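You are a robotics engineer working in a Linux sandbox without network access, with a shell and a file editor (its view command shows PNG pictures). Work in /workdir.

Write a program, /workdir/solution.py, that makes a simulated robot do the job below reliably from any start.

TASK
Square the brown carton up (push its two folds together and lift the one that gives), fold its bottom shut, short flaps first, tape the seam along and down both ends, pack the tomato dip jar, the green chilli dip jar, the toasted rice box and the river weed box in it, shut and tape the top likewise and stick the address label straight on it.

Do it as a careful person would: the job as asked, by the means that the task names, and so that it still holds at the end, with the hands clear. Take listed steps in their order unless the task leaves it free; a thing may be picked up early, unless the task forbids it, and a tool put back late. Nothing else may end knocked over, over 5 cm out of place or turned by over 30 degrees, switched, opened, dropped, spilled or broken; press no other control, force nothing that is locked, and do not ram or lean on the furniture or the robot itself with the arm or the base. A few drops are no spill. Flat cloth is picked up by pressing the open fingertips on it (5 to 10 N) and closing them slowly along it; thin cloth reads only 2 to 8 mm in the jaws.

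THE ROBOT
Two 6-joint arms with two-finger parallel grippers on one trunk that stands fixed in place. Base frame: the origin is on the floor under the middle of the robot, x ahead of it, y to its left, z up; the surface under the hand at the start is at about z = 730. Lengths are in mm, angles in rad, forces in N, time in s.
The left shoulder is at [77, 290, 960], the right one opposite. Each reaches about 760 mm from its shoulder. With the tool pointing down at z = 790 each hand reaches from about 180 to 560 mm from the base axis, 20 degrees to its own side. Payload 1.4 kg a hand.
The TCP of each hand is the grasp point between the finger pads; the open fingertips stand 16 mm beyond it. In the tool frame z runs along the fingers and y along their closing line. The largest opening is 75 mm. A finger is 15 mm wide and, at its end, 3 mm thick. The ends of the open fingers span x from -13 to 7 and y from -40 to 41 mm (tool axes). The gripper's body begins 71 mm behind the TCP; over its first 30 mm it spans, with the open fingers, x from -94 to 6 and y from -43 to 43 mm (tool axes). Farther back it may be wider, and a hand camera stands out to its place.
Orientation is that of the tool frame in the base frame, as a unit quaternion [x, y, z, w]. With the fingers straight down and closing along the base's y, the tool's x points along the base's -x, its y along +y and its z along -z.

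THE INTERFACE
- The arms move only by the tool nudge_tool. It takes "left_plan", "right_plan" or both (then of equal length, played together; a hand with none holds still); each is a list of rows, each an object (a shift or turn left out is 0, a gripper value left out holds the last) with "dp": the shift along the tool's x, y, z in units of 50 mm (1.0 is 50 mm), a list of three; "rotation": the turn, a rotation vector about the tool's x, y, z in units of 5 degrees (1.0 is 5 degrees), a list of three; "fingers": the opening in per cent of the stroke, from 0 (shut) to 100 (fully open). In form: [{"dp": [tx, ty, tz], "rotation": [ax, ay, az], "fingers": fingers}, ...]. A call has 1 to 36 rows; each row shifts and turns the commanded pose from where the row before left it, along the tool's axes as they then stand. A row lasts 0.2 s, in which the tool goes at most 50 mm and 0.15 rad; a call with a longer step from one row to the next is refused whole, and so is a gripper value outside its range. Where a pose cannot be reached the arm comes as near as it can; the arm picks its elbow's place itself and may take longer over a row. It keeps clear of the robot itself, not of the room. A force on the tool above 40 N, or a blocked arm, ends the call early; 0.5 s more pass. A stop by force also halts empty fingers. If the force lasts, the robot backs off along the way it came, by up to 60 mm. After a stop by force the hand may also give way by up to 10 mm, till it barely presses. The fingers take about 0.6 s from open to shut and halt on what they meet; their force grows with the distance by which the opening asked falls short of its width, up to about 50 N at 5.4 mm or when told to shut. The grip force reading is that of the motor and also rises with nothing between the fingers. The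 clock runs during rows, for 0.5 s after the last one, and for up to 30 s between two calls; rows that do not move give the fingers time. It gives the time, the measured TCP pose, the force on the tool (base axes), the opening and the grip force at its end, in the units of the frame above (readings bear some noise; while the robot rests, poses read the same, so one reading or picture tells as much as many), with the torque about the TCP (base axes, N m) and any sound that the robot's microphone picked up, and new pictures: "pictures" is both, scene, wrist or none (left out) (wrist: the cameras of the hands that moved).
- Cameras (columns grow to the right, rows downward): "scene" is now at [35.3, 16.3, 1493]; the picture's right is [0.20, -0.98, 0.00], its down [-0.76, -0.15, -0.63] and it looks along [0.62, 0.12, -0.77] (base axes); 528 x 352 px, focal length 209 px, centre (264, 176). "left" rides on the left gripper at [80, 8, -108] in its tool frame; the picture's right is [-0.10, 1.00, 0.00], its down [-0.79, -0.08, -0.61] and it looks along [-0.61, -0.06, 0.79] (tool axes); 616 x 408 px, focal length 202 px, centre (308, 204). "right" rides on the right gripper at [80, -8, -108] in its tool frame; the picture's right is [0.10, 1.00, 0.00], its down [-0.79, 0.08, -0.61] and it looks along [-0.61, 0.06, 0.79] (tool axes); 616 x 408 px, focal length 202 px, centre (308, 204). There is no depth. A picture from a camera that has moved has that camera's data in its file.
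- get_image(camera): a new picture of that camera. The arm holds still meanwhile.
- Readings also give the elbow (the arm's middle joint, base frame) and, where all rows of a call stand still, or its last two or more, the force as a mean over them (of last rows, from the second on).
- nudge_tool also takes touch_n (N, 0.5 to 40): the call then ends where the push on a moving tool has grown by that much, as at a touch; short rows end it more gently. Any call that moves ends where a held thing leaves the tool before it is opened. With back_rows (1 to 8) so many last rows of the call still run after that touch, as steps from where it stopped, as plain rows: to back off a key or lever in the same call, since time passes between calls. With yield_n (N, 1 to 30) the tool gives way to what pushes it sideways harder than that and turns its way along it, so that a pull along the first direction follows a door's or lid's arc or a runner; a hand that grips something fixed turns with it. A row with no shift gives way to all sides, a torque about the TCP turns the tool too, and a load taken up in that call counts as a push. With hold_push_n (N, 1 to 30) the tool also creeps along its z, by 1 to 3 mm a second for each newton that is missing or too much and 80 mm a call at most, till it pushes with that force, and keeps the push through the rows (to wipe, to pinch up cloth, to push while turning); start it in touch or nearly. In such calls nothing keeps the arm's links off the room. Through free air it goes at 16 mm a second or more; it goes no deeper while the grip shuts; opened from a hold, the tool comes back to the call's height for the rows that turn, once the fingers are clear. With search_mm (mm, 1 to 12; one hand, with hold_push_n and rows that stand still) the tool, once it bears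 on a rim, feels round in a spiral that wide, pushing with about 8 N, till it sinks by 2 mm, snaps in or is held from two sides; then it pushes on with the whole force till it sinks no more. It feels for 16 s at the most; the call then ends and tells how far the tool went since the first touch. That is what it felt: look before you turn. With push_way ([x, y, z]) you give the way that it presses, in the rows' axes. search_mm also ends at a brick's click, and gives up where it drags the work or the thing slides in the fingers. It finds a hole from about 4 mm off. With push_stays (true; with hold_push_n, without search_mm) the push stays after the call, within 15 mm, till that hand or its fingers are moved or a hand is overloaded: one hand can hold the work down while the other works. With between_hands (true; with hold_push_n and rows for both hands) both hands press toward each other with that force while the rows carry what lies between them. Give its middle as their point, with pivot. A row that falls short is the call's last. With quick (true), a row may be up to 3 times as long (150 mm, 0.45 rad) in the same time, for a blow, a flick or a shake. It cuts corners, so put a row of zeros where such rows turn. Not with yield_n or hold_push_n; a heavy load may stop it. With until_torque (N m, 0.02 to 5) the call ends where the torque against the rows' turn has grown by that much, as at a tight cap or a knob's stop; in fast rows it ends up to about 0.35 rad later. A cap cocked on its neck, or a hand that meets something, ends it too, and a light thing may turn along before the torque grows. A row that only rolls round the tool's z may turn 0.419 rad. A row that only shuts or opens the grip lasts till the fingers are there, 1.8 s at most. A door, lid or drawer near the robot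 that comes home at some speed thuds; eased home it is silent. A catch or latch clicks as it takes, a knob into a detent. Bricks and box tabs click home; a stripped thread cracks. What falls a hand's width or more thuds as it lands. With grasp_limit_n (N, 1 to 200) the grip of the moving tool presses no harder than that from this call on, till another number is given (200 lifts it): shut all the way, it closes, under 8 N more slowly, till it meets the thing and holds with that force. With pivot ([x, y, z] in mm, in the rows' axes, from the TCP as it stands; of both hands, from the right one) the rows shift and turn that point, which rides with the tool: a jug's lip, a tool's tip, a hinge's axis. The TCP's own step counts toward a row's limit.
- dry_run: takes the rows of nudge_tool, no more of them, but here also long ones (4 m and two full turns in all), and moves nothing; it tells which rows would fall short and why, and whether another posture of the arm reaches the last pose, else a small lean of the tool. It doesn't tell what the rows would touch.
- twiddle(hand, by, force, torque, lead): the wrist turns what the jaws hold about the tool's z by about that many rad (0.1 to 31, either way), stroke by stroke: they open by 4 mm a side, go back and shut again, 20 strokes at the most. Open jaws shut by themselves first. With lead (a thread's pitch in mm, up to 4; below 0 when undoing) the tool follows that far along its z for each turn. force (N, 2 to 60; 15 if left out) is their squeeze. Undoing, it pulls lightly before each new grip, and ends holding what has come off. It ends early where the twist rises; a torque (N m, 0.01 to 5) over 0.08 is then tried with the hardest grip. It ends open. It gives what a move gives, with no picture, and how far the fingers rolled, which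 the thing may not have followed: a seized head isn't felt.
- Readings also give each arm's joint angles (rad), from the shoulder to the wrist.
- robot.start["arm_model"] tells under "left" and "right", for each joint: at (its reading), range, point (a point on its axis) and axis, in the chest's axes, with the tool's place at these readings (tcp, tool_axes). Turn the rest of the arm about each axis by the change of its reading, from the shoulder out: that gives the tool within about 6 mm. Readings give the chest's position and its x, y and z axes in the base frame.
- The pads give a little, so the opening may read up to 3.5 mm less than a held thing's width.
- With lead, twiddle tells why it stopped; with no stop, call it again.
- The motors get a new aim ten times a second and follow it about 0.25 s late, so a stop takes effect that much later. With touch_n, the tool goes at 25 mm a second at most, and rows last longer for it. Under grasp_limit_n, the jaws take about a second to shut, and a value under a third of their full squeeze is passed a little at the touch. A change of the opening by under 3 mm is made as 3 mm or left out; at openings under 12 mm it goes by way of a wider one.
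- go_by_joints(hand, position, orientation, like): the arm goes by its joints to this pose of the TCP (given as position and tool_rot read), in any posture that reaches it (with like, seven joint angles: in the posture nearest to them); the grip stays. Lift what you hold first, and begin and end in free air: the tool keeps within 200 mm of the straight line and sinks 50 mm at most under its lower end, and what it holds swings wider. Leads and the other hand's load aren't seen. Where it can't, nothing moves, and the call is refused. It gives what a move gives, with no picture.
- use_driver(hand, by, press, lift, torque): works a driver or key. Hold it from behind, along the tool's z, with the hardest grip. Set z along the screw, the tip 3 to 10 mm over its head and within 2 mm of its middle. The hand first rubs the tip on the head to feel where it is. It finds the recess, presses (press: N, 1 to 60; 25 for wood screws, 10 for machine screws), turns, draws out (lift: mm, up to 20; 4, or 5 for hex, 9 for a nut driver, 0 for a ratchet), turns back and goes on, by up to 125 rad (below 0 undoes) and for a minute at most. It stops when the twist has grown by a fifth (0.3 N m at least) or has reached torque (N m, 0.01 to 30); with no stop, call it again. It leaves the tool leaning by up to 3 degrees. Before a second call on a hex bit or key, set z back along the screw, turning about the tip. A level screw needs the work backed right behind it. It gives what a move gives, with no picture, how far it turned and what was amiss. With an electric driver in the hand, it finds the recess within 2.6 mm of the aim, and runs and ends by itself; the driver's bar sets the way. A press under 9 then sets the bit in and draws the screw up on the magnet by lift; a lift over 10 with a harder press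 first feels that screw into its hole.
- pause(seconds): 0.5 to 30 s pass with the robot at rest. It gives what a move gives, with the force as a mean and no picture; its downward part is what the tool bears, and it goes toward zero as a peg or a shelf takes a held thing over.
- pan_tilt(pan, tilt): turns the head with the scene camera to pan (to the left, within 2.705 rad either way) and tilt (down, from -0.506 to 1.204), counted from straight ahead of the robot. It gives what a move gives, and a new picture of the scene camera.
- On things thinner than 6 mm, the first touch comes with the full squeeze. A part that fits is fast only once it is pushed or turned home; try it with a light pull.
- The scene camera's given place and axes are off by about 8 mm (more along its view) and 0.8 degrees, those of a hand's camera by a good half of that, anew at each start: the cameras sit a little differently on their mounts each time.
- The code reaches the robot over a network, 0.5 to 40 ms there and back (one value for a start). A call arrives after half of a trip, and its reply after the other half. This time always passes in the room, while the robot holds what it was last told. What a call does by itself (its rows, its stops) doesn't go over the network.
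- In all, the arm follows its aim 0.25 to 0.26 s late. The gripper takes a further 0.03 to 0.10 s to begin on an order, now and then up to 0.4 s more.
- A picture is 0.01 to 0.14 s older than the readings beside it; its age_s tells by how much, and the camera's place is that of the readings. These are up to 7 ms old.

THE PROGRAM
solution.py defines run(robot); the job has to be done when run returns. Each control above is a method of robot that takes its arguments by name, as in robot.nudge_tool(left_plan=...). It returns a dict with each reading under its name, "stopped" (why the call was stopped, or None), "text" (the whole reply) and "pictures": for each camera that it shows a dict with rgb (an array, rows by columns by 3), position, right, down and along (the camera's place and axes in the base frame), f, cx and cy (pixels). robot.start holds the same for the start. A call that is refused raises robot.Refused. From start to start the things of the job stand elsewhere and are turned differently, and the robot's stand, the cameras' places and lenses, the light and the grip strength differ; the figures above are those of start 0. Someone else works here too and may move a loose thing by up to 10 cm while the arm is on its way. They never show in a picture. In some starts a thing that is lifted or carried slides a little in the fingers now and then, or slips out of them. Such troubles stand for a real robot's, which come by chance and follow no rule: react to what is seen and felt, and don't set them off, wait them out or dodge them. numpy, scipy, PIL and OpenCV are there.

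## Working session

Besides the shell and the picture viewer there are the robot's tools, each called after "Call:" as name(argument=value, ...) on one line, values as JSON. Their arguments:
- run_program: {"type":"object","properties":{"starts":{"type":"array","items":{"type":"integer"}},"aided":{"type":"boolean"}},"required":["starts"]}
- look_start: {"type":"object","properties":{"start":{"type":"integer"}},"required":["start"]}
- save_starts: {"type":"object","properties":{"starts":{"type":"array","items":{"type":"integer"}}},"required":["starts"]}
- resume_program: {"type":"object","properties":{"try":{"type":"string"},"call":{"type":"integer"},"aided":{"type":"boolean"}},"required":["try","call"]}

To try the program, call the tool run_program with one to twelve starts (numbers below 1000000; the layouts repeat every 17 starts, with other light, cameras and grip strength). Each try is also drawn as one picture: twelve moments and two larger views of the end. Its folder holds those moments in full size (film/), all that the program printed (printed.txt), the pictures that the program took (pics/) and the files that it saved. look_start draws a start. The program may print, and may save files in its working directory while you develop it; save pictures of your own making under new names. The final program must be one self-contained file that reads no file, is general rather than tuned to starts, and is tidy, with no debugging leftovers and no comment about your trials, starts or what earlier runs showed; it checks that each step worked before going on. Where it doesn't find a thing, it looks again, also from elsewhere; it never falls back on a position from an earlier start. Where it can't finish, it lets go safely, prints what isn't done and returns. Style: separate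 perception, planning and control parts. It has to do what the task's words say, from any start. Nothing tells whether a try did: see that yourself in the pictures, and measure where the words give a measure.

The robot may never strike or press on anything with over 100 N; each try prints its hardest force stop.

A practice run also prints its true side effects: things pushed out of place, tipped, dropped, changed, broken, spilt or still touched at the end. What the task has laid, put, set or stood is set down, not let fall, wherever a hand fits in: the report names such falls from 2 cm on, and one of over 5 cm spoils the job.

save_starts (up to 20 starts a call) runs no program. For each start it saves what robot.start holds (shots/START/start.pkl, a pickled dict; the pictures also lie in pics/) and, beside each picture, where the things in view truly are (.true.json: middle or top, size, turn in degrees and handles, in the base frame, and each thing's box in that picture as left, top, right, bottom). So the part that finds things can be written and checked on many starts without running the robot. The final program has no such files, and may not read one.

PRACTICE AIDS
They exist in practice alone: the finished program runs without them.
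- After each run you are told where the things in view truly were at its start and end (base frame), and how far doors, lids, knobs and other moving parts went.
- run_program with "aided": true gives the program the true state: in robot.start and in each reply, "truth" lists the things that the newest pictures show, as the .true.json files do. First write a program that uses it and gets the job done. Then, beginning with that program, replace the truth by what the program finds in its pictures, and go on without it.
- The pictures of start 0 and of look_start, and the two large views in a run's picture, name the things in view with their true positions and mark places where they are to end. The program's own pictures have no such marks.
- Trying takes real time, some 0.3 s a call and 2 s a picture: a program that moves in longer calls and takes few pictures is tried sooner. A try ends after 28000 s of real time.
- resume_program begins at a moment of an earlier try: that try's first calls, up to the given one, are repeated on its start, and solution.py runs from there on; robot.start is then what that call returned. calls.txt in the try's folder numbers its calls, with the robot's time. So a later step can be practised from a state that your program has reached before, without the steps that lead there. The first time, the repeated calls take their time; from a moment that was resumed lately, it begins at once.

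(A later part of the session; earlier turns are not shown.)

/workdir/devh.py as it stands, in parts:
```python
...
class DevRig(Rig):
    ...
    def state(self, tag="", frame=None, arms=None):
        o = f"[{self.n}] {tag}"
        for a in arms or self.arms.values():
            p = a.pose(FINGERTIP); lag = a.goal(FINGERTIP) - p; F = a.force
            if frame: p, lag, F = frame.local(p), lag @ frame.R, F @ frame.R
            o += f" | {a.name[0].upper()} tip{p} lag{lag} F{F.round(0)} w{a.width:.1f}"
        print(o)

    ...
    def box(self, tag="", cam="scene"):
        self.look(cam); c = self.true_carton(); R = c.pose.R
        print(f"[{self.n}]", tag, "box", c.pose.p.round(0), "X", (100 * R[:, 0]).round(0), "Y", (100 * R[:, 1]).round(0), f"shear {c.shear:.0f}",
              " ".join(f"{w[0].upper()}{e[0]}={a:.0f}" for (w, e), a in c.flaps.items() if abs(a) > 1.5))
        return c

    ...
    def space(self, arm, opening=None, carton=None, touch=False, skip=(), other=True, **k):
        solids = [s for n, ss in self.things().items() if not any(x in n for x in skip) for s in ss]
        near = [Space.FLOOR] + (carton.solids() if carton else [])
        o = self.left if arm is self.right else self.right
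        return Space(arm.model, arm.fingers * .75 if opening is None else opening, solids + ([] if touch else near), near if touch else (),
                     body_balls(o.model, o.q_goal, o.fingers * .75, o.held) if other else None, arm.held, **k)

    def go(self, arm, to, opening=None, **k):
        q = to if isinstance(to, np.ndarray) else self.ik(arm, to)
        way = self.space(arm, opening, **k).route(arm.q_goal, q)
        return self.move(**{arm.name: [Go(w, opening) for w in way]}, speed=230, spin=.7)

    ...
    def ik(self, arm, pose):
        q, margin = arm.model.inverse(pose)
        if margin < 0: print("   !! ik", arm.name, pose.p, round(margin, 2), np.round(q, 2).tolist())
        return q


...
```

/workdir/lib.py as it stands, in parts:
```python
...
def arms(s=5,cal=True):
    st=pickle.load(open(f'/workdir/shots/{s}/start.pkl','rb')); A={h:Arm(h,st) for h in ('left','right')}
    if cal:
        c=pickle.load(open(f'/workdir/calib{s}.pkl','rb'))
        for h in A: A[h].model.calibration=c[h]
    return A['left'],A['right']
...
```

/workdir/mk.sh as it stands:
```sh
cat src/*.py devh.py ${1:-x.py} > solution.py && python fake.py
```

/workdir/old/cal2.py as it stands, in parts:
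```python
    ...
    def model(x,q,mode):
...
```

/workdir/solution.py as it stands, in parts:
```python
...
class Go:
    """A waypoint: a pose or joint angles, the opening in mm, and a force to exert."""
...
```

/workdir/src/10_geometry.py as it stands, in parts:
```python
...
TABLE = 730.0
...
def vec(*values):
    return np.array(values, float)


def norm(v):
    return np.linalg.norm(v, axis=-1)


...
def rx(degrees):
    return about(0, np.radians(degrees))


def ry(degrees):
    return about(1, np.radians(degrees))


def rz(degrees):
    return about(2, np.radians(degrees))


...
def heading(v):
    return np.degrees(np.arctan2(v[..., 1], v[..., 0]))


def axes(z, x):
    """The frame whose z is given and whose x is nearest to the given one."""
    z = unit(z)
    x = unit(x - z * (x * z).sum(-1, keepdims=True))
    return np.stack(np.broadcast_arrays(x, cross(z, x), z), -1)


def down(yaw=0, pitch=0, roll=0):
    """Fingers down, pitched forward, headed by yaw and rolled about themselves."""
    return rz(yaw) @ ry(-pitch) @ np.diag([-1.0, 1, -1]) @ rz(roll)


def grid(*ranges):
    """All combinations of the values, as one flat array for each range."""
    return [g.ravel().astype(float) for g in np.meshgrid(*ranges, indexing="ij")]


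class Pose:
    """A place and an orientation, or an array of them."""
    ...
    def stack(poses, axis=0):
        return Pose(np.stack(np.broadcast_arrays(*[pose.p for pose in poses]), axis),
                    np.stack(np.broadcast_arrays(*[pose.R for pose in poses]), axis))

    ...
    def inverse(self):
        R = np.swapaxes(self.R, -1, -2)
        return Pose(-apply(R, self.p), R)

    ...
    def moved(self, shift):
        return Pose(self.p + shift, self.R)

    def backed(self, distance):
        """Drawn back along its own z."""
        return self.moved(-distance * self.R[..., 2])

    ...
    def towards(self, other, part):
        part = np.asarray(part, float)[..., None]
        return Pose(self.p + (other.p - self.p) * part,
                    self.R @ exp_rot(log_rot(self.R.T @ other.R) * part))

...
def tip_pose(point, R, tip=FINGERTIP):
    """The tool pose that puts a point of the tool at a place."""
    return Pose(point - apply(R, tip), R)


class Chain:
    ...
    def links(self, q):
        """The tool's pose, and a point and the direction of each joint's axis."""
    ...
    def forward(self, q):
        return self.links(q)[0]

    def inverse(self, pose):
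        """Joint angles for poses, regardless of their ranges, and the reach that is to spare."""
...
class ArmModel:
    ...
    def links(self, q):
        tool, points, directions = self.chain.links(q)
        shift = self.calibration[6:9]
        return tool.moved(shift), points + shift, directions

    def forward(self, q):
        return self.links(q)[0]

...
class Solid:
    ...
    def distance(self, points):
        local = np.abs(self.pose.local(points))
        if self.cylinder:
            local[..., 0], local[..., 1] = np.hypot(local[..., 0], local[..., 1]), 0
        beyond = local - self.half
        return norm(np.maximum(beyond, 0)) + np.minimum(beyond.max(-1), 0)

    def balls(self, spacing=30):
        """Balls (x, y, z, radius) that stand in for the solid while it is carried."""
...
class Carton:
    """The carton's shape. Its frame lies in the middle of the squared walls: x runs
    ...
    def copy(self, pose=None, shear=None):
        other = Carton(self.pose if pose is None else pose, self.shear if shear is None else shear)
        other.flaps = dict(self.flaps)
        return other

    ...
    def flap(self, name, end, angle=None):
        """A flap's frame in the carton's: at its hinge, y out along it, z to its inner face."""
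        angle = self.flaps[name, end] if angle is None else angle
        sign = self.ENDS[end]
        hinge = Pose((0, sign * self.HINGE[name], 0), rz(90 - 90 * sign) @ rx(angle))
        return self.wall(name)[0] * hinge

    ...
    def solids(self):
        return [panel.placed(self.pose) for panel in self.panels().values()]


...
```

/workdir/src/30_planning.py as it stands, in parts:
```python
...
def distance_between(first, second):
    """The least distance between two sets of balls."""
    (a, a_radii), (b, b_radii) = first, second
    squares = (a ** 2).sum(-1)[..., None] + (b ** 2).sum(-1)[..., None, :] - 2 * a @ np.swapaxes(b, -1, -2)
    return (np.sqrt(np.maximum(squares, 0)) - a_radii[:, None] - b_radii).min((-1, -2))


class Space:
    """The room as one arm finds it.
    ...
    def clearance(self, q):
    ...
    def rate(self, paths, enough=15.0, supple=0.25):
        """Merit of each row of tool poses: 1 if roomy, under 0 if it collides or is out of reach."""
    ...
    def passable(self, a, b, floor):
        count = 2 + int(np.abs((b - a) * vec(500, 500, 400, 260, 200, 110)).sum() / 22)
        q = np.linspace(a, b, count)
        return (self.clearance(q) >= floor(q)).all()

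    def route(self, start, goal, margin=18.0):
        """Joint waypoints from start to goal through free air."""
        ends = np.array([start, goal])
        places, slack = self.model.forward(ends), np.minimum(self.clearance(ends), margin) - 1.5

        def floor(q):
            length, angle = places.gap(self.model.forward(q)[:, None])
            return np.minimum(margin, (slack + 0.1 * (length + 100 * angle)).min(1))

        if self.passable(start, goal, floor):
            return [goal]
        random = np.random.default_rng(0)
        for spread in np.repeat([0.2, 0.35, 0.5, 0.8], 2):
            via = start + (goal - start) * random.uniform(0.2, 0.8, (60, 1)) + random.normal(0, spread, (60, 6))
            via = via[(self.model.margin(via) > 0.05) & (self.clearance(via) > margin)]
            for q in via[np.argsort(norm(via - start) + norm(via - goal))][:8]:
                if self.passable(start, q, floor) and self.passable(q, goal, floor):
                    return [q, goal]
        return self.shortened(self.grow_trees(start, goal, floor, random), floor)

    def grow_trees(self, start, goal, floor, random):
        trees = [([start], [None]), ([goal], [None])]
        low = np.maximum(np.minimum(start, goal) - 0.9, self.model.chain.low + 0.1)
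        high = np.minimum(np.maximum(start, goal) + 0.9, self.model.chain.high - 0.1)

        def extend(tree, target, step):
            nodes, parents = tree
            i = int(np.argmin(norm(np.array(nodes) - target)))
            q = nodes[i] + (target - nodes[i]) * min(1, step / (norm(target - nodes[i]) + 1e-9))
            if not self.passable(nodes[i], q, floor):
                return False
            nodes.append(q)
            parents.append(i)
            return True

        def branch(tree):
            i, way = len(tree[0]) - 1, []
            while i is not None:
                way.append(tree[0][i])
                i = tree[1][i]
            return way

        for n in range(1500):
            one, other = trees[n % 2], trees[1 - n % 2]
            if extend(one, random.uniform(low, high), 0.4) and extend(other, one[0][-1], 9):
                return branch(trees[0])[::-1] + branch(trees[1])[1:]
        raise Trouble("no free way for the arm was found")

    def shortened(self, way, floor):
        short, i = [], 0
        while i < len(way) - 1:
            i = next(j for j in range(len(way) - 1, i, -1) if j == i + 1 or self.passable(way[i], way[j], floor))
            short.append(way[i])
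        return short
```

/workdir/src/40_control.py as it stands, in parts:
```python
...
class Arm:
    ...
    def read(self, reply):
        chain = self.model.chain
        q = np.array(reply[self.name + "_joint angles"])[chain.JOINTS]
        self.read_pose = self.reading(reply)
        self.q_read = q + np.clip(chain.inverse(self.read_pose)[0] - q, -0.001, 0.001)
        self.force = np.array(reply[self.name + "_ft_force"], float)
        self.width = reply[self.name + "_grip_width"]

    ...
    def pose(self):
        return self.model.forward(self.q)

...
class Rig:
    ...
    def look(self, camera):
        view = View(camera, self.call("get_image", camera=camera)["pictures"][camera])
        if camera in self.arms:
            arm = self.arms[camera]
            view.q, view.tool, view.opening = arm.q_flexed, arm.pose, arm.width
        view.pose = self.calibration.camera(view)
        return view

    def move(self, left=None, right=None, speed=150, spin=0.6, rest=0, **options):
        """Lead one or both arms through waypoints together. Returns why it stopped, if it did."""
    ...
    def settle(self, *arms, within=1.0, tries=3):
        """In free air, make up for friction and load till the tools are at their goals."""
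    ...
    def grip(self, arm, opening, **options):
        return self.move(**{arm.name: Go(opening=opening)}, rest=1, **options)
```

```bash
cd /workdir; ls runs; ls runs/019_start5 runs/019_start5/pics | tail -30; ls pics; python - <<'E'
import pickle
T=pickle.load(open('things.pkl','rb'))
for k,v in T[5].items(): print(k,v)
E
ls shots/5/pics; python -c "
import json
d=json.load(open('/workdir/shots/5/pics/000_scene.true.json'))
for t in (d if isinstance(d,list) else d.get('things',d)): print(t)
"
```

```text
002_start11
003_start11
004_start11
005_start11
006_start5
007_start5
008_start5
009_start5
010_start5
011_start5
012_start11
012_start13
012_start5
013_start5
014_start5
015_start5
016_start5
017_start5
018_start5
019_start5
020_start5
021_start5
022_start5
023_start5
024_start5
calls.txt
film
film.png
pics
printed.txt
snaps.pkl
solution.py
views.pkl

runs/019_start5/pics:
043_scene.json
043_scene.png
045_scene.json
045_scene.png
047_scene.json
047_scene.png
049_scene.json
049_scene.png
051_scene.json
051_scene.png
053_scene.json
053_scene.png
055_scene.json
055_scene.png
058_scene.json
058_scene.png
061_scene.json
061_scene.png
064_scene.json
064_scene.png
a.png
b.png
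tomato dip jar {'name': 'tomato dip jar', 'centre': [474.0, 133.0, 763.0], 'size': [52.0, 52.0, 66.0], 'yaw': -75.0, 'tilt': 0, 'foot_top_z': [730.0, 796.0], 'box': [160, 222, 196, 257]}
green chilli dip jar {'name': 'green chilli dip jar', 'centre': [381.0, 132.0, 763.0], 'size': [52.0, 52.0, 66.0], 'yaw': -157.0, 'tilt': 0, 'foot_top_z': [730.0, 796.0], 'box': [129, 188, 175, 227]}
toasted rice box {'name': 'toasted rice box', 'centre': [627.0, 25.0, 750.0], 'size': [45.0, 75.0, 40.0], 'yaw': 73.0, 'tilt': 0, 'foot_top_z': [730.0, 770.0], 'box': [159, 262, 186, 290]}
river weed box {'name': 'river weed box', 'centre': [582.0, 121.0, 747.0], 'size': [45.0, 85.0, 35.0], 'yaw': -123.0, 'tilt': 0, 'foot_top_z': [730.0, 765.0], 'box': [187, 246, 207, 270]}
address label {'name': 'address label', 'centre': [736.0, 132.0, 805.0], 'size': [76.0, 114.0, 0.0], 'yaw': -97.0, 'tilt': 0, 'foot_top_z': [804.0, 806.0]}
black die {'name': 'black die', 'centre': [516.0, 440.0, 742.0], 'size': [52.0, 52.0, 24.0], 'yaw': -90.0, 'tilt': 0, 'foot_top_z': [730.0, 754.0], 'box': [306, 222, 329, 243]}
brass die {'name': 'brass die', 'centre': [516.0, 360.0, 742.0], 'size': [52.0, 52.0, 24.0], 'yaw': -90.0, 'tilt': 0, 'foot_top_z': [730.0, 754.0], 'box': [272, 225, 295, 246]}
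red tape gun {'centre': [566, -437, 759], 'yaw': -1}
copper die {'name': 'copper die', 'centre': [516.0, 280.0, 742.0], 'size': [52.0, 52.0, 24.0], 'yaw': -90.0, 'tilt': 0, 'foot_top_z': [730.0, 754.0]}
wing nut {'name': 'wing nut', 'centre': [611.0, 440.0, 740.0], 'size': [42.0, 18.0, 20.0], 'yaw': -90.0, 'tilt': 0, 'foot_top_z': [730.0, 750.0]}
noodle press base {'name': 'noodle press base', 'centre': [568.0, 630.0, 818.0], 'size': [250.0, 130.0, 176.0], 'yaw': -90.0, 'tilt': 0, 'foot_top_z': [730.0, 906.0]}
label feeder {'name': 'label feeder', 'centre': [761.0, 128.0, 767.0], 'size': [120.0, 118.0, 75.0], 'yaw': -97.0, 'tilt': 0, 'foot_top_z': [730.0, 805.0]}
carton leaflet {'name': 'carton leaflet', 'centre': [897.0, -211.0, 863.0], 'size': [420.0, 193.0, 265.0], 'yaw': -89.0, 'tilt': 0, 'foot_top_z': [730.0, 995.0]}
hand wheel {'name': 'hand wheel', 'centre': [611.0, 280.0, 737.0], 'size': [58.0, 58.0, 14.0], 'yaw': -90.0, 'tilt': 0, 'foot_top_z': [730.0, 744.0]}
000_left.json
000_left.png
000_left.true.json
000_right.json
000_right.png
000_right.true.json
000_scene.json
000_scene.png
000_scene.true.json
{'name': 'brown carton', 'centre': [442.0, -131.0, 732.0], 'size': [210.0, 96.0, 4.0], 'yaw': -83.0, 'tilt': 0, 'foot_top_z': [730.0, 733.0]}
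{'name': 'tomato dip jar', 'centre': [474.0, 133.0, 763.0], 'size': [52.0, 52.0, 66.0], 'yaw': -75.0, 'tilt': 0, 'foot_top_z': [730.0, 796.0], 'box': [194, 143, 213, 164]}
{'name': 'brown carton inside', 'top': [400.0, -136.0, 808.0], 'size': [198.0, 138.0], 'yaw': -83.0}
{'name': 'green chilli dip jar', 'centre': [381.0, 132.0, 763.0], 'size': [52.0, 52.0, 66.0], 'yaw': -157.0, 'tilt': 0, 'foot_top_z': [730.0, 796.0], 'box': [195, 168, 214, 189]}
{'name': 'toasted rice box', 'centre': [627.0, 25.0, 750.0], 'size': [45.0, 75.0, 40.0], 'yaw': 73.0, 'tilt': 0, 'foot_top_z': [730.0, 770.0], 'box': [223, 105, 240, 129]}
{'name': 'river weed box', 'centre': [582.0, 121.0, 747.0], 'size': [45.0, 85.0, 35.0], 'yaw': -123.0, 'tilt': 0, 'foot_top_z': [730.0, 765.0], 'box': [194, 117, 218, 144]}
{'name': 'address label', 'centre': [736.0, 132.0, 805.0], 'size': [76.0, 114.0, 0.0], 'yaw': -97.0, 'tilt': 0, 'foot_top_z': [804.0, 806.0], 'box': [186, 75, 210, 99]}
{'name': 'brown carton left bottom flap', 'centre': [356.0, -112.0, 738.0], 'handles': [[330.0, -139.0, 739.0]], 'moves': 'turns', 'axis': [0.13, -0.99, 0.03], 'pivot': [394.0, -107.0, 738.0], 'now': 0.0, 'shut_open': [90.0, 0.0], 'box': [257, 163, 305, 195]}
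{'name': 'brown carton front bottom flap', 'centre': [356.0, -142.0, 732.0], 'handles': [[323.0, -112.0, 732.0]], 'moves': 'turns', 'axis': [-0.13, 0.99, 0.0], 'pivot': [394.0, -137.0, 732.0], 'now': 0.0, 'shut_open': [90.0, 0.0], 'box': [258, 165, 322, 196]}
{'name': 'brown carton left wall', 'centre': [438.0, -101.0, 738.0], 'moves': 'turns', 'axis': [-0.99, -0.13, 0.0], 'pivot': [448.0, -175.0, 739.0], 'now': 2.0, 'shut_open': [90.0, 0.0], 'box': [249, 142, 298, 175]}
{'name': 'brown carton back bottom flap', 'centre': [376.0, -291.0, 741.0], 'handles': [[351.0, -328.0, 741.0]], 'moves': 'turns', 'axis': [0.13, -0.99, 0.0], 'pivot': [414.0, -286.0, 741.0], 'now': 0.0, 'shut_open': [90.0, 0.0], 'box': [299, 150, 364, 184]}
{'name': 'black die', 'centre': [516.0, 440.0, 742.0], 'size': [52.0, 52.0, 24.0], 'yaw': -90.0, 'tilt': 0, 'foot_top_z': [730.0, 754.0], 'box': [104, 149, 122, 164]}
{'name': 'brass die', 'centre': [516.0, 360.0, 742.0], 'size': [52.0, 52.0, 24.0], 'yaw': -90.0, 'tilt': 0, 'foot_top_z': [730.0, 754.0], 'box': [128, 146, 146, 161]}
{'name': 'brown carton back wall', 'centre': [461.0, -280.0, 741.0], 'moves': 'turns', 'axis': [-0.99, -0.13, 0.0], 'pivot': [475.0, -384.0, 739.0], 'now': 178.0, 'shut_open': [90.0, 0.0], 'box': [289, 132, 355, 165]}
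{'name': 'brown carton left top flap', 'centre': [520.0, -91.0, 738.0], 'handles': [[549.0, -87.0, 738.0]], 'moves': 'turns', 'axis': [-0.13, 0.99, -0.03], 'pivot': [482.0, -95.0, 738.0], 'now': 0.0, 'shut_open': [90.0, 0.0], 'box': [245, 125, 289, 152]}
{'name': 'brown carton front top flap', 'centre': [528.0, -120.0, 732.0], 'handles': [[557.0, -116.0, 732.0]], 'moves': 'turns', 'axis': [0.13, -0.99, 0.0], 'pivot': [490.0, -125.0, 732.0], 'now': 0.0, 'shut_open': [90.0, 0.0]}
```

View /workdir/start0/pics/000_scene.png

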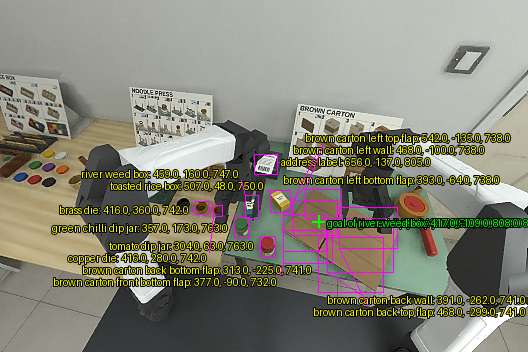

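```bash
cd /workdir; cat > /tmp/t1.py <<'E'
exec(open('lib.py').read())
L,R=arms(5,False)
def search(arm,side,centre,yaw,angles,opening,incl,verbose=True):
    # side -1: left wall
    a,s=grid(incl,range(0,360,10))
    Rr=rx(s)@ry(a)@axes(-side*X,Z)
    G=tip_pose(vec(side*108.5,0,0),Rr)
    merit=np.full(len(a),9.)
    for t in angles:
        P=Pose(centre,rz(yaw)@rx(t))
        c=Carton(P)
        q,m=arm.model.inverse(P*G)
        sp=Space(arm.model,opening,[Space.FLOOR],c.solids())
        merit=np.minimum(merit,np.minimum(m/.25,sp.clearance(q)/10))
    i=np.argsort(-merit)[:3]
    return [(int(a[k]),int(s[k]),round(float(merit[k]),2)) for k in i]
t=time.time()
for x in (400,470):
  for y in (-200,-120,-40):
    for yaw in (-120,-90,-60):
        print(x,y,yaw,'L180',search(L,-1,vec(x,y,890),yaw,range(-90,-271,-30),70,range(-45,46,5))[:1],search(L,-1,vec(x,y,890),yaw,range(-90,91,30),70,range(-45,46,5))[:1],
          'R180',search(R,1,vec(x,y,890),yaw,range(-90,-271,-30),70,range(-45,46,5))[:1],search(R,1,vec(x,y,890),yaw,range(-90,91,30),70,range(-45,46,5))[:1],
          'L90',search(L,-1,vec(x,y,880),yaw,range(0,-91,-30),70,range(-45,46,5))[:1],'R90',search(R,1,vec(x,y,880),yaw,range(0,-91,-30),70,range(-45,46,5))[:1])
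print(time.time()-t)
E
python /tmp/t1.py
```

```text
400 -200 -120 L180 [(30, 260, -2.2)] [(30, 80, -2.2)] R180 [(-5, 180, -1.07)] [(-5, 0, -1.07)] L90 [(35, 100, 0.43)] R90 [(-25, 50, 1.17)]
400 -200 -90 L180 [(-5, 340, 0.29)] [(-5, 160, 0.29)] R180 [(-15, 180, -2.84)] [(-15, 0, -2.84)] L90 [(-5, 200, 1.52)] R90 [(-45, 80, 0.46)]
400 -200 -60 L180 [(-35, 0, 0.1)] [(-35, 180, 0.1)] R180 [(-15, 180, -4.97)] [(-15, 0, -4.97)] L90 [(-15, 220, 1.26)] R90 [(-45, 80, -2.51)]
400 -120 -120 L180 [(25, 250, -2.87)] [(25, 70, -2.87)] R180 [(-10, 180, -2.38)] [(-10, 0, -2.38)] L90 [(45, 90, 0.21)] R90 [(-30, 20, 0.55)]
400 -120 -90 L180 [(-5, 340, -0.06)] [(-5, 160, -0.06)] R180 [(-15, 180, -2.3)] [(-15, 0, -2.3)] L90 [(-20, 230, 0.99)] R90 [(-35, 80, 0.91)]
400 -120 -60 L180 [(-40, 0, -0.56)] [(-40, 180, -0.56)] R180 [(-15, 180, -4.96)] [(-15, 0, -4.96)] L90 [(-20, 230, 0.99)] R90 [(-45, 90, -0.99)]
400 -40 -120 L180 [(40, 220, -3.87)] [(40, 40, -3.87)] R180 [(0, 310, -2.86)] [(0, 130, -2.86)] L90 [(45, 90, 0.12)] R90 [(25, 200, 0.49)]
400 -40 -90 L180 [(0, 330, -0.45)] [(0, 150, -0.45)] R180 [(-15, 190, -1.71)] [(-15, 10, -1.71)] L90 [(-20, 240, 0.99)] R90 [(-30, 70, 1.4)]
400 -40 -60 L180 [(-40, 0, -1.78)] [(-40, 180, -1.78)] R180 [(-40, 200, -4.31)] [(-40, 20, -4.31)] L90 [(-20, 200, 0.81)] R90 [(-45, 90, -0.32)]
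470 -200 -120 L180 [(25, 260, -5.37)] [(25, 80, -5.37)] R180 [(0, 320, -0.84)] [(0, 140, -0.84)] L90 [(35, 130, 0.04)] R90 [(-25, 60, 1.6)]
470 -200 -90 L180 [(-5, 350, 0.86)] [(-5, 170, 0.86)] R180 [(-45, 200, -4.25)] [(-45, 20, -4.25)] L90 [(0, 180, 1.59)] R90 [(-35, 90, 0.03)]
470 -200 -60 L180 [(-30, 0, 0.4)] [(-30, 180, 0.4)] R180 [(-45, 260, -4.78)] [(-45, 80, -4.78)] L90 [(-10, 220, 1.29)] R90 [(40, 270, -3.34)]
470 -120 -120 L180 [(40, 260, -4.44)] [(40, 80, -4.44)] R180 [(0, 320, -1.29)] [(0, 140, -1.29)] L90 [(45, 110, -0.54)] R90 [(20, 220, 0.75)]
470 -120 -90 L180 [(0, 340, 0.54)] [(0, 160, 0.54)] R180 [(-15, 180, -3.57)] [(-15, 0, -3.57)] L90 [(-15, 240, 1.01)] R90 [(-45, 80, 0.7)]
470 -120 -60 L180 [(-20, 350, -0.32)] [(-20, 170, -0.32)] R180 [(-45, 260, -4.46)] [(-45, 80, -4.46)] L90 [(-15, 220, 1.26)] R90 [(45, 270, -2.56)]
470 -40 -120 L180 [(45, 260, -3.72)] [(45, 80, -3.72)] R180 [(0, 320, -1.38)] [(0, 140, -1.38)] L90 [(45, 100, -1.12)] R90 [(15, 210, 0.99)]
470 -40 -90 L180 [(0, 340, 0.29)] [(0, 160, 0.29)] R180 [(-10, 200, -2.03)] [(-10, 20, -2.03)] L90 [(35, 70, 1.02)] R90 [(-25, 80, 1.19)]
470 -40 -60 L180 [(-20, 350, -1.05)] [(-20, 170, -1.05)] R180 [(-45, 260, -4.01)] [(-45, 80, -4.01)] L90 [(-15, 210, 1.26)] R90 [(-45, 100, -1.16)]
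27.209640979766846
```

```bash
cd /workdir; cat > x.py <<'E'
RESUME=('019_start5',52)
def main(b):
    L,R=b.left,b.right
    c=b.box()
    best=[]
    for arm in (L,R):
      for wall in ('left','back','right'):
        for head in (0,180):
            half=c.wall(wall)[1]/2
            u,a,f=grid(np.linspace(-half+25,half-25,7),range(-70,71,10),(0,180))
            G=c.flap(wall,'bottom')*Pose(np.stack([u,0*u+50,0*u],-1),rz(a)@axes(-Y,X)@rz(f))
            goal=Pose((460,-180,TABLE+123),rz(head+8)@rx(-90))
            sp=b.space(arm,30,carton=c,other=False)
            P=c.pose*G
            m=sp.rate(Pose.stack([P.backed(50),P],1),enough=8)
            c2=c.copy(goal); sp2=b.space(arm,30,carton=c2,other=False); P2=goal*G
            m=np.minimum(m,sp2.rate(Pose.stack([P2.backed(50),P2],1),enough=8))
            sp3=b.space(arm,30,other=False)
            m=np.minimum(m,sp3.rate(Pose.stack([c.pose.moved(70*Z).towards(goal.moved(40*Z),t)*G for t in np.linspace(0,1,7)],1)))
            i=int(np.argmax(m-np.abs(u)/1000-np.abs(a)/1000)); print(arm.name,wall,head,u[i],a[i],f[i],round(m[i],2),(m>.5).sum())
E
./mk.sh; python fake.py 5 v
```

```text
ok
calls 53
[53]  box [ 429. -107.  809.] X [ 13. -99.  -1.] Y [99. 13.  1.] shear 87 
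left left 0 0.0 -50.0 0.0 0.73 6
left left 180 -16.666666666666664 70.0 0.0 -4.56 0
left back 0 0.0 50.0 180.0 -0.65 0
left back 180 53.33333333333334 -10.0 180.0 -7.68 0
left right 0 50.0 70.0 0.0 -5.36 0
left right 180 -50.0 -10.0 180.0 -3.08 0
right left 0 16.66666666666667 -10.0 180.0 0.15 0
right left 180 -50.0 -50.0 0.0 -0.98 0
right back 0 -53.33333333333333 20.0 180.0 -1.0 0
right back 180 53.33333333333334 -60.0 0.0 -2.04 0
right right 0 33.33333333333334 0.0 180.0 -2.17 0
right right 180 -33.33333333333333 30.0 0.0 -0.38 0
calls 53

ok
calls 53
```

```bash
cd /workdir; cat > x.py <<'E'
RESUME=('019_start5',52)
def main(b):
    L,R=b.left,b.right
    c=b.box()
    b.go(R,Pose((250,-480,950),down()),carton=c)
    G=c.flap('left','bottom')*Pose((0,50,0),rz(-50)@axes(-Y,X))
    goal=Pose((460,-180,TABLE+123),rz(8)@rx(-90))
    P=c.pose*G
    b.go(L,P.backed(55),34,carton=c); b.settle(L); b.state('pre')
    b.move(left=P,speed=80); b.settle(L); b.look('left'); b.box('at')
    b.grip(L,0); b.state('grip'); b.box('gripped')
    b.move(left=c.pose.moved(70*Z)*G,speed=80); b.box('lifted')
    way=[c.pose.moved(70*Z).towards(goal.moved(40*Z),t)*G for t in np.linspace(0,1,7)[1:]]
    b.move(left=way[:3]); b.box('mid'); b.move(left=way[3:]); b.box('above'); b.state()
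    b.move(left=goal*G,speed=50); b.settle(L); b.box('down'); b.state()
    b.grip(L,30); b.box('open'); b.move(left=(goal*G).backed(70),speed=80); b.box('off')
E
./mk.sh
```

```text
Traceback (most recent call last):
  File "solution.py", line 1144, in run
    try: main(b)
         ~~~~^^^
  File "solution.py", line 1159, in main
    b.go(L,P.backed(55),34,carton=c); b.settle(L); b.state('pre')
    ~~~~^^^^^^^^^^^^^^^^^^^^^^^^^^^^
  File "solution.py", line 1126, in go
    way = self.space(arm, opening, **k).route(arm.q_goal, q)
  File "solution.py", line 743, in route
    return self.shortened(self.grow_trees(start, goal, floor, random), floor)
                          ~~~~~~~~~~~~~~~^^^^^^^^^^^^^^^^^^^^^^^^^^^^
  File "solution.py", line 771, in grow_trees
    raise Trouble("no free way for the arm was found")
Trouble: no free way for the arm was found
calls 54

calls 54
```

Call:
resume_program(try="019_start5", call=52, aided=true)

```text
start 5: the program ran to its end; ended at 78 s after 2 calls; force stops 0; side effects: none; picture: runs/025_start5/film.png
truly, at the start (base frame, mm): brown carton middle [442.0, -131.0, 732.0], turned -83.0 degrees; tomato dip jar middle [474.0, 133.0, 763.0], turned -75.0 degrees; brown carton inside top [400.0, -136.0, 808.0], turned -83.0 degrees; green chilli dip jar middle [381.0, 132.0, 763.0], turned -157.0 degrees; toasted rice box middle [627.0, 25.0, 750.0], turned 73.0 degrees; river weed box middle [582.0, 121.0, 747.0], turned -123.0 degrees; address label middle [736.0, 132.0, 805.0], turned -97.0 degrees; brown carton left bottom flap middle [356.0, -112.0, 738.0], turned to 0.0 degrees (shut 90.0, open 0.0); brown carton front bottom flap middle [356.0, -142.0, 732.0], turned to 0.0 degrees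 (shut 90.0, open 0.0); brown carton left wall middle [438.0, -101.0, 738.0], turned to 2.0 degrees (shut 90.0, open 0.0); brown carton back bottom flap middle [376.0, -291.0, 741.0], turned to 0.0 degrees (shut 90.0, open 0.0); black die middle [516.0, 440.0, 742.0], turned -90.0 degrees; brass die middle [516.0, 360.0, 742.0], turned -90.0 degrees; brown carton back wall middle [461.0, -280.0, 741.0], turned to 178.0 degrees (shut 90.0, open 0.0); brown carton left top flap middle [520.0, -91.0, 738.0], turned to 0.0 degrees (shut 90.0, open 0.0); brown carton front top flap middle [528.0, -120.0, 732.0], turned to 0.0 degrees (shut 90.0, open 0.0)
truly, at the end (base frame, mm): brown carton middle [434.0, -105.0, 732.0], turned -83.0 degrees; tomato dip jar middle [474.0, 133.0, 763.0], turned -75.0 degrees; green chilli dip jar middle [381.0, 132.0, 763.0], turned -157.0 degrees; toasted rice box middle [627.0, 25.0, 750.0], turned 73.0 degrees; river weed box middle [582.0, 121.0, 747.0], turned -123.0 degrees; address label middle [736.0, 132.0, 805.0], turned -97.0 degrees; brown carton left wall middle [421.0, -2.0, 809.0], turned to 87.2 degrees (shut 90.0, open 0.0); brown carton left top flap middle [503.0, 8.0, 809.0], turned to 1.1 degrees (shut 90.0, open 0.0); brown carton left bottom flap middle [339.0, -12.0, 809.0], turned to -0.0 degrees (shut 90.0, open 0.0); brown carton back wall middle [434.0, -112.0, 885.0], turned to 92.8 degrees (shut 90.0, open 0.0); brown carton back top flap middle [520.0, -101.0, 885.0], turned to 0.0 degrees (shut 90.0, open 0.0); copper die middle [516.0, 280.0, 742.0], turned -90.0 degrees; brown carton back bottom flap middle [349.0, -122.0, 885.0], turned to 0.0 degrees (shut 90.0, open 0.0); brown carton right bottom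 flap middle [366.0, -224.0, 808.0], turned to -0.0 degrees (shut 90.0, open 0.0); brass die middle [516.0, 360.0, 742.0], turned -90.0 degrees; hand wheel middle [611.0, 280.0, 737.0], turned -90.0 degrees
truly, parts that move: brown carton left bottom flap turns from 90 (shut) to 0 (open) degrees: 0 at the start, 0 to 0 on the way, -0 at the end; brown carton front bottom flap turns from 90 (shut) to 0 (open) degrees: 0 at the start, 0 to 0 on the way, 0 at the end; brown carton left wall turns from 90 (shut) to 0 (open) degrees: 2 at the start, 2 to 135 on the way, 87.2 at the end; brown carton back bottom flap turns from 90 (shut) to 0 (open) degrees: 0 at the start, 0 to 0 on the way, 0 at the end; brown carton back wall turns from 90 (shut) to 0 (open) degrees: 178 at the start, 45 to 178 on the way, 92.8 at the end; brown carton left top flap turns from 90 (shut) to 0 (open) degrees: 0 at the start, 0 to 4.3 on the way, 1.1 at the end; brown carton front top flap turns from 90 (shut) to 0 (open) degrees: 0 at the start, 0 to 0 on the way, 0 at the end; brown carton right wall turns from 90 (shut) to 0 (open) degrees: 87.5 at the start, 87.2 to 135 on the way, 87.2 at the end
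[53]  box [ 429. -107.  809.] X [ 13. -99.  -0.] Y [99. 13. -0.] shear 87 
Traceback (most recent call last):
  File "solution.py", line 1144, in run
    try: main(b)
         ~~~~^^^
  File "solution.py", line 1159, in main
    b.go(L,P.backed(55),34,carton=c); b.settle(L); b.state('pre')
    ~~~~^^^^^^^^^^^^^^^^^^^^^^^^^^^^
  File "solution.py", line 1126, in go
    way = self.space(arm, opening, **k).route(arm.q_goal, q)
  File "solution.py", line 743, in route
    return self.shortened(self.grow_trees(start, goal, floor, random), floor)
                          ~~~~~~~~~~~~~~~^^^^^^^^^^^^^^^^^^^^^^^^^^^^
  File "solution.py", line 771, in grow_trees
    raise Trouble("no free way for the arm was found")
<run_path>.Trouble: no free way for the arm was found
calls 54
```

```bash
cd /workdir; cat > /tmp/x2.py <<'E'
RESUME=('019_start5',52)
def main(b):
    L,R=b.left,b.right
    c=b.box()
    b.go(R,Pose((250,-480,950),down()),carton=c)
    G=c.flap('left','bottom')*Pose((0,50,0),rz(-50)@axes(-Y,X))
    P=c.pose*G
    sp=b.space(L,34,carton=c); q=b.ik(L,P.backed(55)); print(np.round(q,2).tolist(),np.round(L.q_goal,2).tolist(),P.p,P.R)
    for t in np.linspace(0,1,11):
        qq=L.q_goal+(q-L.q_goal)*t
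        ce,ra=sp.balls(qq)
        print(round(t,1),sp.clearance(qq[None]),L.model.forward(qq).p,[(i,int((s.distance(ce)-ra).min())) for i,s in enumerate(sp.solids) if (s.distance(ce)-ra).min()<20], distance_between((ce,ra),sp.other))
E
./mk.sh /tmp/x2.py; python fake.py 5 v
```

```text
ok
calls 54
[53]  box [ 429. -107.  809.] X [ 13. -99.  -1.] Y [99. 13.  1.] shear 87 
[1.31, 0.54, 1.97, 0.57, 2.28, -1.75] [0.22, 0.42, 1.41, 1.17, 1.22, 0.37] [321.9 -16.7 808.6] [[ 0.8  0.1  0.6]
 [ 0.1 -1.   0.1]
 [ 0.6 -0.1 -0.8]]
0.0 [145.6] [400.1 142.7 964.8] [] 471.5984839246868
0.1 [121.9] [388.6 130.1 937.4] [] 463.4611813487612
0.2 [99.2] [379.1 119.1 913.8] [] 447.7145205912774
0.3 [71.7] [371.6 108.1 894.3] [] 409.12617975445664
0.4 [42.] [365.3  95.8 879.1] [] 371.60673117552466
0.5 [19.] [359.2  81.3 867.8] [(27, 19)] 336.29479767680107
0.6 [1.] [351.9  63.9 859.9] [(26, 12), (27, 1), (29, 18), (30, 0)] 293.4305797465786
0.7 [-12.2] [342.1  43.9 855. ] [(27, -12), (30, 0)] 250.0536176493065
0.8 [-9.3] [328.5  21.8 852.3] [(27, -9), (30, -5)] 212.54912081102833
0.9 [-7.] [310.2  -1.1 851. ] [(27, -1), (30, -7)] 183.89606846642982
1.0 [13.4] [286.9 -23.6 850.4] [(0, 13), (30, 13)] 167.3259403803455
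calls 54

ok
calls 54
```

```bash
cd /workdir; python - <<'E'
s=open('src/30_planning.py').read()
old=s[s.index("        random = np.random.default_rng(0)\n"):s.index("    def grow_trees")]
new='''        outs, ins = self.escapes(start, floor), self.escapes(goal, floor)
        ways = sorted(([start, a, b, goal] for a in outs for b in ins), key=lambda way: norm(np.diff(way, axis=0)).sum())
        for way in ways:
            if self.passable(way[1], way[2], floor):
                return self.shortened(way, floor)
        way = self.grow_trees(*[max(side, key=lambda q: self.clearance(q)) for side in (outs, ins)], floor)
        return self.shortened([start, *way, goal], floor)

    def escapes(self, q, floor):
        """A posture itself, and those that are freely reached from it by backing and rising."""
        pose = self.model.forward(q)
        back, up = vec((0, 60, 40, 0, 60, 0), (70, 0, 70, 140, 140, 220))
        joints, margin = self.model.inverse(pose.backed(back[:, None]).moved(up[:, None] * Z))
        return [q] + [other for other in joints[margin > 0.03] if self.passable(q, other, floor)]

'''
s=s.replace(old,new)
s=s.replace("def grow_trees(self, start, goal, floor, random):\n        trees = [([start], [None]), ([goal], [None])]","def grow_trees(self, start, goal, floor):\n        trees, random = [([start], [None]), ([goal], [None])], np.random.default_rng(0)")
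s=s.replace("""            if extend(one, random.uniform(low, high), 0.4) and extend(other, one[0][-1], 9):""","""            target = random.uniform(low, high)
            if n % 4 < 2:
                target = np.clip(random.normal(one[0][random.integers(len(one[0]))], 0.25), low, high)
            if extend(one, target, 0.4) and extend(other, one[0][-1], 9):""")
open('src/30_planning.py','w').write(s)
E
time ./mk.sh
```

```text
Traceback (most recent call last):
  File "solution.py", line 1153, in run
    try: main(b)
         ~~~~^^^
  File "solution.py", line 1168, in main
    b.go(L,P.backed(55),34,carton=c); b.settle(L); b.state('pre')
    ~~~~^^^^^^^^^^^^^^^^^^^^^^^^^^^^
  File "solution.py", line 1135, in go
    way = self.space(arm, opening, **k).route(arm.q_goal, q)
  File "solution.py", line 741, in route
    way = self.grow_trees(*[max(side, key=lambda q: self.clearance(q)) for side in (outs, ins)], floor)
  File "solution.py", line 780, in grow_trees
    raise Trouble("no free way for the arm was found")
Trouble: no free way for the arm was found
calls 54

calls 54
real	0m5.909s
user	0m5.774s
sys	0m0.336s
```

```bash
cd /workdir; cat > /tmp/x2.py <<'E'
RESUME=('019_start5',52)
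def main(b):
    L,R=b.left,b.right
    c=b.box()
    b.go(R,Pose((250,-480,950),down()),carton=c)
    G=c.flap('left','bottom')*Pose((0,50,0),rz(-50)@axes(-Y,X))
    P=c.pose*G
    sp=b.space(L,34,carton=c); q=b.ik(L,P.backed(55))
    for back,up in ((0,0),(20,0),(0,30),(0,60),(0,100),(40,70)):
        qq,m=L.model.inverse(P.backed(55+back).moved(up*Z))
        ce,ra=sp.balls(qq)
        print(back,up,round(m,2),[(i,int((s.distance(ce)-ra).min()),int((s.distance(ce)-ra).argmin()),ce[int((s.distance(ce)-ra).argmin())]) for i,s in enumerate(sp.solids) if (s.distance(ce)-ra).min()<25],len(ra))
    print(L.model.links(q)[1])
E
./mk.sh /tmp/x2.py; python fake.py 5 v
```

```text
ok
calls 54
[53]  box [ 429. -107.  809.] X [ 13. -99.  -1.] Y [99. 13.  1.] shear 87 
0 0 0.31 [(0, 13, 52, array([ 126.1,   31.4, 1087.1])), (27, 21, 18, array([269.6, -49.1, 868.6])), (30, 13, 1, array([299.1, -40.1, 840.8]))] 58
20 0 0.36 [(0, 3, 52, array([ 116. ,   30.9, 1098. ])), (27, 21, 6, array([280.6, -43.8, 862.9])), (30, 18, 3, array([281.5,  -6. , 858.1]))] 58
0 30 0.31 [(0, 13, 52, array([ 124.4,   37.6, 1108.6])), (27, 1, 6, array([293.4, -41.3, 877.7])), (30, 12, 1, array([299.1, -40.1, 870.8]))] 58
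0 60 0.31 [(0, 13, 52, array([ 122.9,   43. , 1129.3])), (27, 5, 0, array([290.7, -40.9, 893.7])), (30, 18, 0, array([290.7, -40.9, 893.7]))] 58
0 100 0.31 [(0, 13, 52, array([ 121.4,   48.7, 1155.6]))] 58
40 70 0.41 [(0, -5, 52, array([ 103.9,   41. , 1155.5]))] 58
[[  54.9  292.8  957.4]
 [  60.2  273.5  957.4]
 [  95.6  143.3 1184.4]
 [ 146.4  -43.1 1022.3]
 [ 147.5  -47.4  948.4]
 [ 147.5  -47.4  948.4]]
calls 54

ok
calls 54
```

```bash
cd /workdir; python - <<'E'
s=open('src/30_planning.py').read()
s=s.replace('''    def route(self, start, goal, margin=18.0):
        """Joint waypoints from start to goal through free air."""
''','''    def route(self, start, goal):
        """Joint waypoints from start to goal through free air, with room to spare if there is any."""
        try:
            return self.route_with(18.0, start, goal)
        except Trouble:
            return self.route_with(6.0, start, goal)

    def route_with(self, margin, start, goal):
''').replace("range(1500)","range(600)")
open('src/30_planning.py','w').write(s)
E
cat > xlib.py <<'E'
def plan_pinch(b,c,path,axis,lead,at=vec(0,0,0)):
    """axis: carton axis from left hand to right hand"""
    L,R=b.left,b.right; out={}
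    half=abs(axis@Carton.HALF)
    F=axes(axis,Y)   # z along pinch axis
    for arm,sg in ((L,1),(R,-1)):
        n=sg*axis    # pushing direction
        if arm is lead:
            a,s=grid(range(-45,46,5),range(0,360,10))
            Rr=axes(n,Y)@rz(s)@ry(a); tip=np.stack([np.where(a>0,-13,7)*(a!=0),0*a,0*a+16],-1)
            G=tip_pose(at-n*half,Rr,tip); P=[p*G for p in path]; op=66; cost=np.abs(a)/300
        else:
            a,s,r=grid((35,50,65),range(-60,61,20),range(0,360,20))
            Rr=axes(path[0].R@n,Z)@rz(s)@ry(-a)@rz(r)
            nl=np.swapaxes(Rr,1,2)@(path[0].R@n); tip=np.stack([np.where(nl[:,0]>0,7,-13),np.sign(nl[:,1])*3,0*a+16],-1)
            P=[tip_pose(p(at-n*half),rz(heading(p.R@n)-heading(path[0].R@n))@Rr,tip) for p in path]; op=0; cost=a/300+np.abs(s)/400
        m=np.full(len(a),1.)
        for i,(p,Pi) in enumerate(zip(path,P)):
            k=np.nonzero(m>0)[0]
            sp=b.space(arm,op,other=False); sp.near=c.copy(p).solids()
            row=[Pi[k]]+([Pi[k].moved(-30*p.R@n)] if i in (0,len(path)-1) else [])+([P[i-1][k]] if i else [])
            m[k]=np.minimum(m[k],sp.rate(Pose.stack(row[:2] if i in (0,len(path)-1) else row[:1],1),enough=12))
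        i=int(np.argmax(m-cost)); print(arm.name,'a',a[i],'s',s[i],'merit',round(m[i],2))
        out[arm]=([Pi[i] for Pi in P],tip[i],op,n)
    return out

def pinch(b,c,path,axis,lead,at=vec(0,0,0),F=6,peek=()):
    L,R=b.left,b.right
    plan=plan_pinch(b,c,path,axis,lead,at)
    def step(i,gap,f,w=0):
        return {a.name:Go(P[i].moved(-gap*path[i].R@n),push=f*path[i].R@n+w*Z,at=tip) for a,(P,tip,op,n) in plan.items()}
    for a,(P,tip,op,n) in plan.items(): b.go(a,P[0].moved(-30*path[0].R@n),op,carton=c)
    b.move(**step(0,10,0)); b.settle(L,R); b.state('near')
    b.move(**step(0,0,0),speed=40); b.move(**step(0,0,F),speed=50); b.state('pinch'); b.box()
    for i in range(1,len(path)):
        b.move(**step(i,0,F,.6*(i<len(path)-1)),speed=90,spin=.5)
        if i in peek: b.state(); b.box(i); print('      want',path[i].p.round(0),(100*path[i].R[:,1]).round(0))
    b.move(**step(-1,0,0),speed=50); b.move(**step(-1,30,0),speed=60); b.box('free')
E
sed -i 's/devh.py \$/devh.py xlib.py $/' mk.sh; cat mk.sh
cat > x.py <<'E'
RESUME=('019_start5',52)
def main(b):
    L,R=b.left,b.right
    c=b.box()
    goal=Pose((450,-170,TABLE+123),rz(-90)@rx(-90))
    hi=Pose((450,-170,TABLE+165),rz(-90))
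    path=[c.pose,c.pose.moved(50*Z)]+[Pose(hi.p,hi.R@rx(t)) for t in (-15,-40,-65,-90)]+[goal]
    pinch(b,c,path,X,L,at=vec(0,0,15),peek=(1,3,5,6))
E
time ./mk.sh; python fake.py 5 v | head -4
```

```text
cat src/*.py devh.py xlib.py ${1:-x.py} > solution.py && python fake.py
ok
calls 73
[53]  box [ 429. -107.  809.] X [ 13. -99.  -1.] Y [99. 13.  1.] shear 87 
left a 25.0 s 320.0 merit 0.57
right a 35.0 s -20.0 merit 1.0
[57] near | L tip[421.8  17.3 816.7] lag[-0.1  0.2  0.2] F[ 1. -1. -0.] w66.0 | R tip[ 444.5 -228.3  816.9] lag[-0.4  0.1 -0.3] F[-0.  1. -0.] w0.0
real	0m0.657s
user	0m0.793s
sys	0m0.050s
```

Call:
resume_program(try="019_start5", call=52, aided=true)

```text
start 5: the program ran to its end; ended at 100 s after 23 calls; force stops 0; side effects: carton back is still touched; picture: runs/026_start5/film.png
truly, at the start (base frame, mm): brown carton middle [442.0, -131.0, 732.0], turned -83.0 degrees; tomato dip jar middle [474.0, 133.0, 763.0], turned -75.0 degrees; brown carton inside top [400.0, -136.0, 808.0], turned -83.0 degrees; green chilli dip jar middle [381.0, 132.0, 763.0], turned -157.0 degrees; toasted rice box middle [627.0, 25.0, 750.0], turned 73.0 degrees; river weed box middle [582.0, 121.0, 747.0], turned -123.0 degrees; address label middle [736.0, 132.0, 805.0], turned -97.0 degrees; brown carton left bottom flap middle [356.0, -112.0, 738.0], turned to 0.0 degrees (shut 90.0, open 0.0); brown carton front bottom flap middle [356.0, -142.0, 732.0], turned to 0.0 degrees (shut 90.0, open 0.0); brown carton left wall middle [438.0, -101.0, 738.0], turned to 2.0 degrees (shut 90.0, open 0.0); brown carton back bottom flap middle [376.0, -291.0, 741.0], turned to 0.0 degrees (shut 90.0, open 0.0); black die middle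 [516.0, 440.0, 742.0], turned -90.0 degrees; brass die middle [516.0, 360.0, 742.0], turned -90.0 degrees; brown carton back wall middle [461.0, -280.0, 741.0], turned to 178.0 degrees (shut 90.0, open 0.0); brown carton left top flap middle [520.0, -91.0, 738.0], turned to 0.0 degrees (shut 90.0, open 0.0); brown carton front top flap middle [528.0, -120.0, 732.0], turned to 0.0 degrees (shut 90.0, open 0.0)
truly, at the end (base frame, mm): brown carton middle [434.0, -135.0, 732.0], turned -84.0 degrees; tomato dip jar middle [474.0, 133.0, 763.0], turned -75.0 degrees; brown carton inside top [392.0, -139.0, 808.0], turned -84.0 degrees; green chilli dip jar middle [381.0, 132.0, 763.0], turned -157.0 degrees; toasted rice box middle [627.0, 25.0, 750.0], turned 73.0 degrees; river weed box middle [582.0, 121.0, 747.0], turned -123.0 degrees; address label middle [736.0, 132.0, 805.0], turned -97.0 degrees; brown carton right wall middle [449.0, -288.0, 791.0], turned to 51.2 degrees (shut 90.0, open 0.0); brown carton left top flap middle [510.0, -68.0, 793.0], turned to 1.1 degrees (shut 90.0, open 0.0); brown carton left wall middle [428.0, -76.0, 793.0], turned to 51.2 degrees (shut 90.0, open 0.0); brown carton back wall middle [443.0, -229.0, 852.0], turned to 128.8 degrees (shut 90.0, open 0.0); brown carton right top flap middle [531.0, -280.0, 791.0], turned to -0.0 degrees (shut 90.0, open 0.0); brown carton back top flap middle [529.0, -220.0, 852.0], turned to 0.0 degrees (shut 90.0, open 0.0); brown carton right bottom flap middle [367.0, -296.0, 791.0], turned to -0.0 degrees (shut 90.0, open 0.0); brown carton back bottom flap middle [358.0, -237.0, 852.0], turned to 0.0 degrees (shut 90.0, open 0.0); brown carton left bottom flap middle [346.0, -84.0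, 793.0], turned to -0.0 degrees (shut 90.0, open 0.0)
truly, parts that move: brown carton left bottom flap turns from 90 (shut) to 0 (open) degrees: 0 at the start, 0 to 0 on the way, -0 at the end; brown carton front bottom flap turns from 90 (shut) to 0 (open) degrees: 0 at the start, 0 to 0 on the way, -0 at the end; brown carton left wall turns from 90 (shut) to 0 (open) degrees: 2 at the start, 2 to 108.7 on the way, 51.2 at the end; brown carton back bottom flap turns from 90 (shut) to 0 (open) degrees: 0 at the start, 0 to 0 on the way, 0 at the end; brown carton back wall turns from 90 (shut) to 0 (open) degrees: 178 at the start, 71.3 to 178 on the way, 128.8 at the end; brown carton left top flap turns from 90 (shut) to 0 (open) degrees: 0 at the start, 0 to 1.1 on the way, 1.1 at the end; brown carton front top flap turns from 90 (shut) to 0 (open) degrees: 0 at the start, 0 to 0 on the way, 0 at the end; brown carton right wall turns from 90 (shut) to 0 (open) degrees: 87.2 at the start, 51.2 to 108.7 on the way, 51.2 at the end
[53]  box [ 429. -107.  809.] X [ 13. -99.  -0.] Y [99. 13. -0.] shear 87 
left a 25.0 s 320.0 merit 0.57
right a 35.0 s -20.0 merit 1.0
[59] near | L tip[422.5  17.  816.1] lag[-0.8  0.1  0.2] F[-0. -1. -3.] w66.0 | R tip[ 449.4 -227.9  818.9] lag[-0.5  0.   0.1] F[ 1. -1. -0.] w0.0
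[61] pinch | L tip[420.3   1.9 820.6] lag[ 2.6  5.3 -4.4] F[-0.  4. -2.] w66.0 | R tip[ 446.9 -215.3  819.8] lag[ 0.8 -2.7 -0.8] F[ 1. -6. -0.] w0.0
[62]  box [ 430. -103.  809.] X [ 15. -99.  -0.] Y [99. 15. -0.] shear 88 
[63]  | L tip[423.9  -3.3 879.9] lag[ -1.   10.4 -13.7] F[0. 3. 0.] w66.0 | R tip[ 442.2 -210.5  873.6] lag[ 5.5 -7.5 -4.5] F[ 0. -3. -0.] w0.0
[64] 1 box [ 430. -132.  836.] X [ 10. -95. -28.] Y [100.   9.   2.] shear 109 
      want [ 429. -107.  859.] [99. 13. -0.]
[66]  | L tip[449.5 -83.1 916.3] lag[ 12.2  27.1 -21.4] F[-2.  1. -1.] w66.0 | R tip[ 458.8 -265.5  913. ] lag[  5.7 -17.  -10.9] F[-1.  1.  0.] w0.0
[67] 3 box [ 436. -162.  809.] X [   6. -100.    0.] Y [100.   6.  -0.] shear 82 
      want [ 450. -170.  895.] [ 77.   0. -64.]
[69]  | L tip[450.2 -81.7 908.9] lag[  7.3  25.7 -22.9] F[-4. -0.  2.] w66.0 | R tip[ 462.4 -266.1  902.6] lag[  7.4 -16.4 -12. ] F[-1. -0. -0.] w0.0
[70] 5 box [ 435. -162.  809.] X [   6. -100.   -0.] Y [100.   6.  -0.] shear 82 
      want [ 450. -170.  895.] [   0.    0. -100.]
[71]  | L tip[456.  -86.4 908.3] lag[  1.5  30.4 -64.3] F[-2.  1.  7.] w65.8 | R tip[ 473.4 -271.9  893.6] lag[ -3.6 -10.6 -45. ] F[-1. -3.  8.] w0.0
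[72] 6 box [ 438. -162.  810.] X [   6. -100.   -0.] Y [100.   6.  -4.] shear 79 
      want [ 450. -170.  853.] [   0.    0. -100.]
[75] free box [ 429. -138.  809.] X [ 10. -99.   0.] Y [99. 10. -0.] shear 51 
calls 75
```

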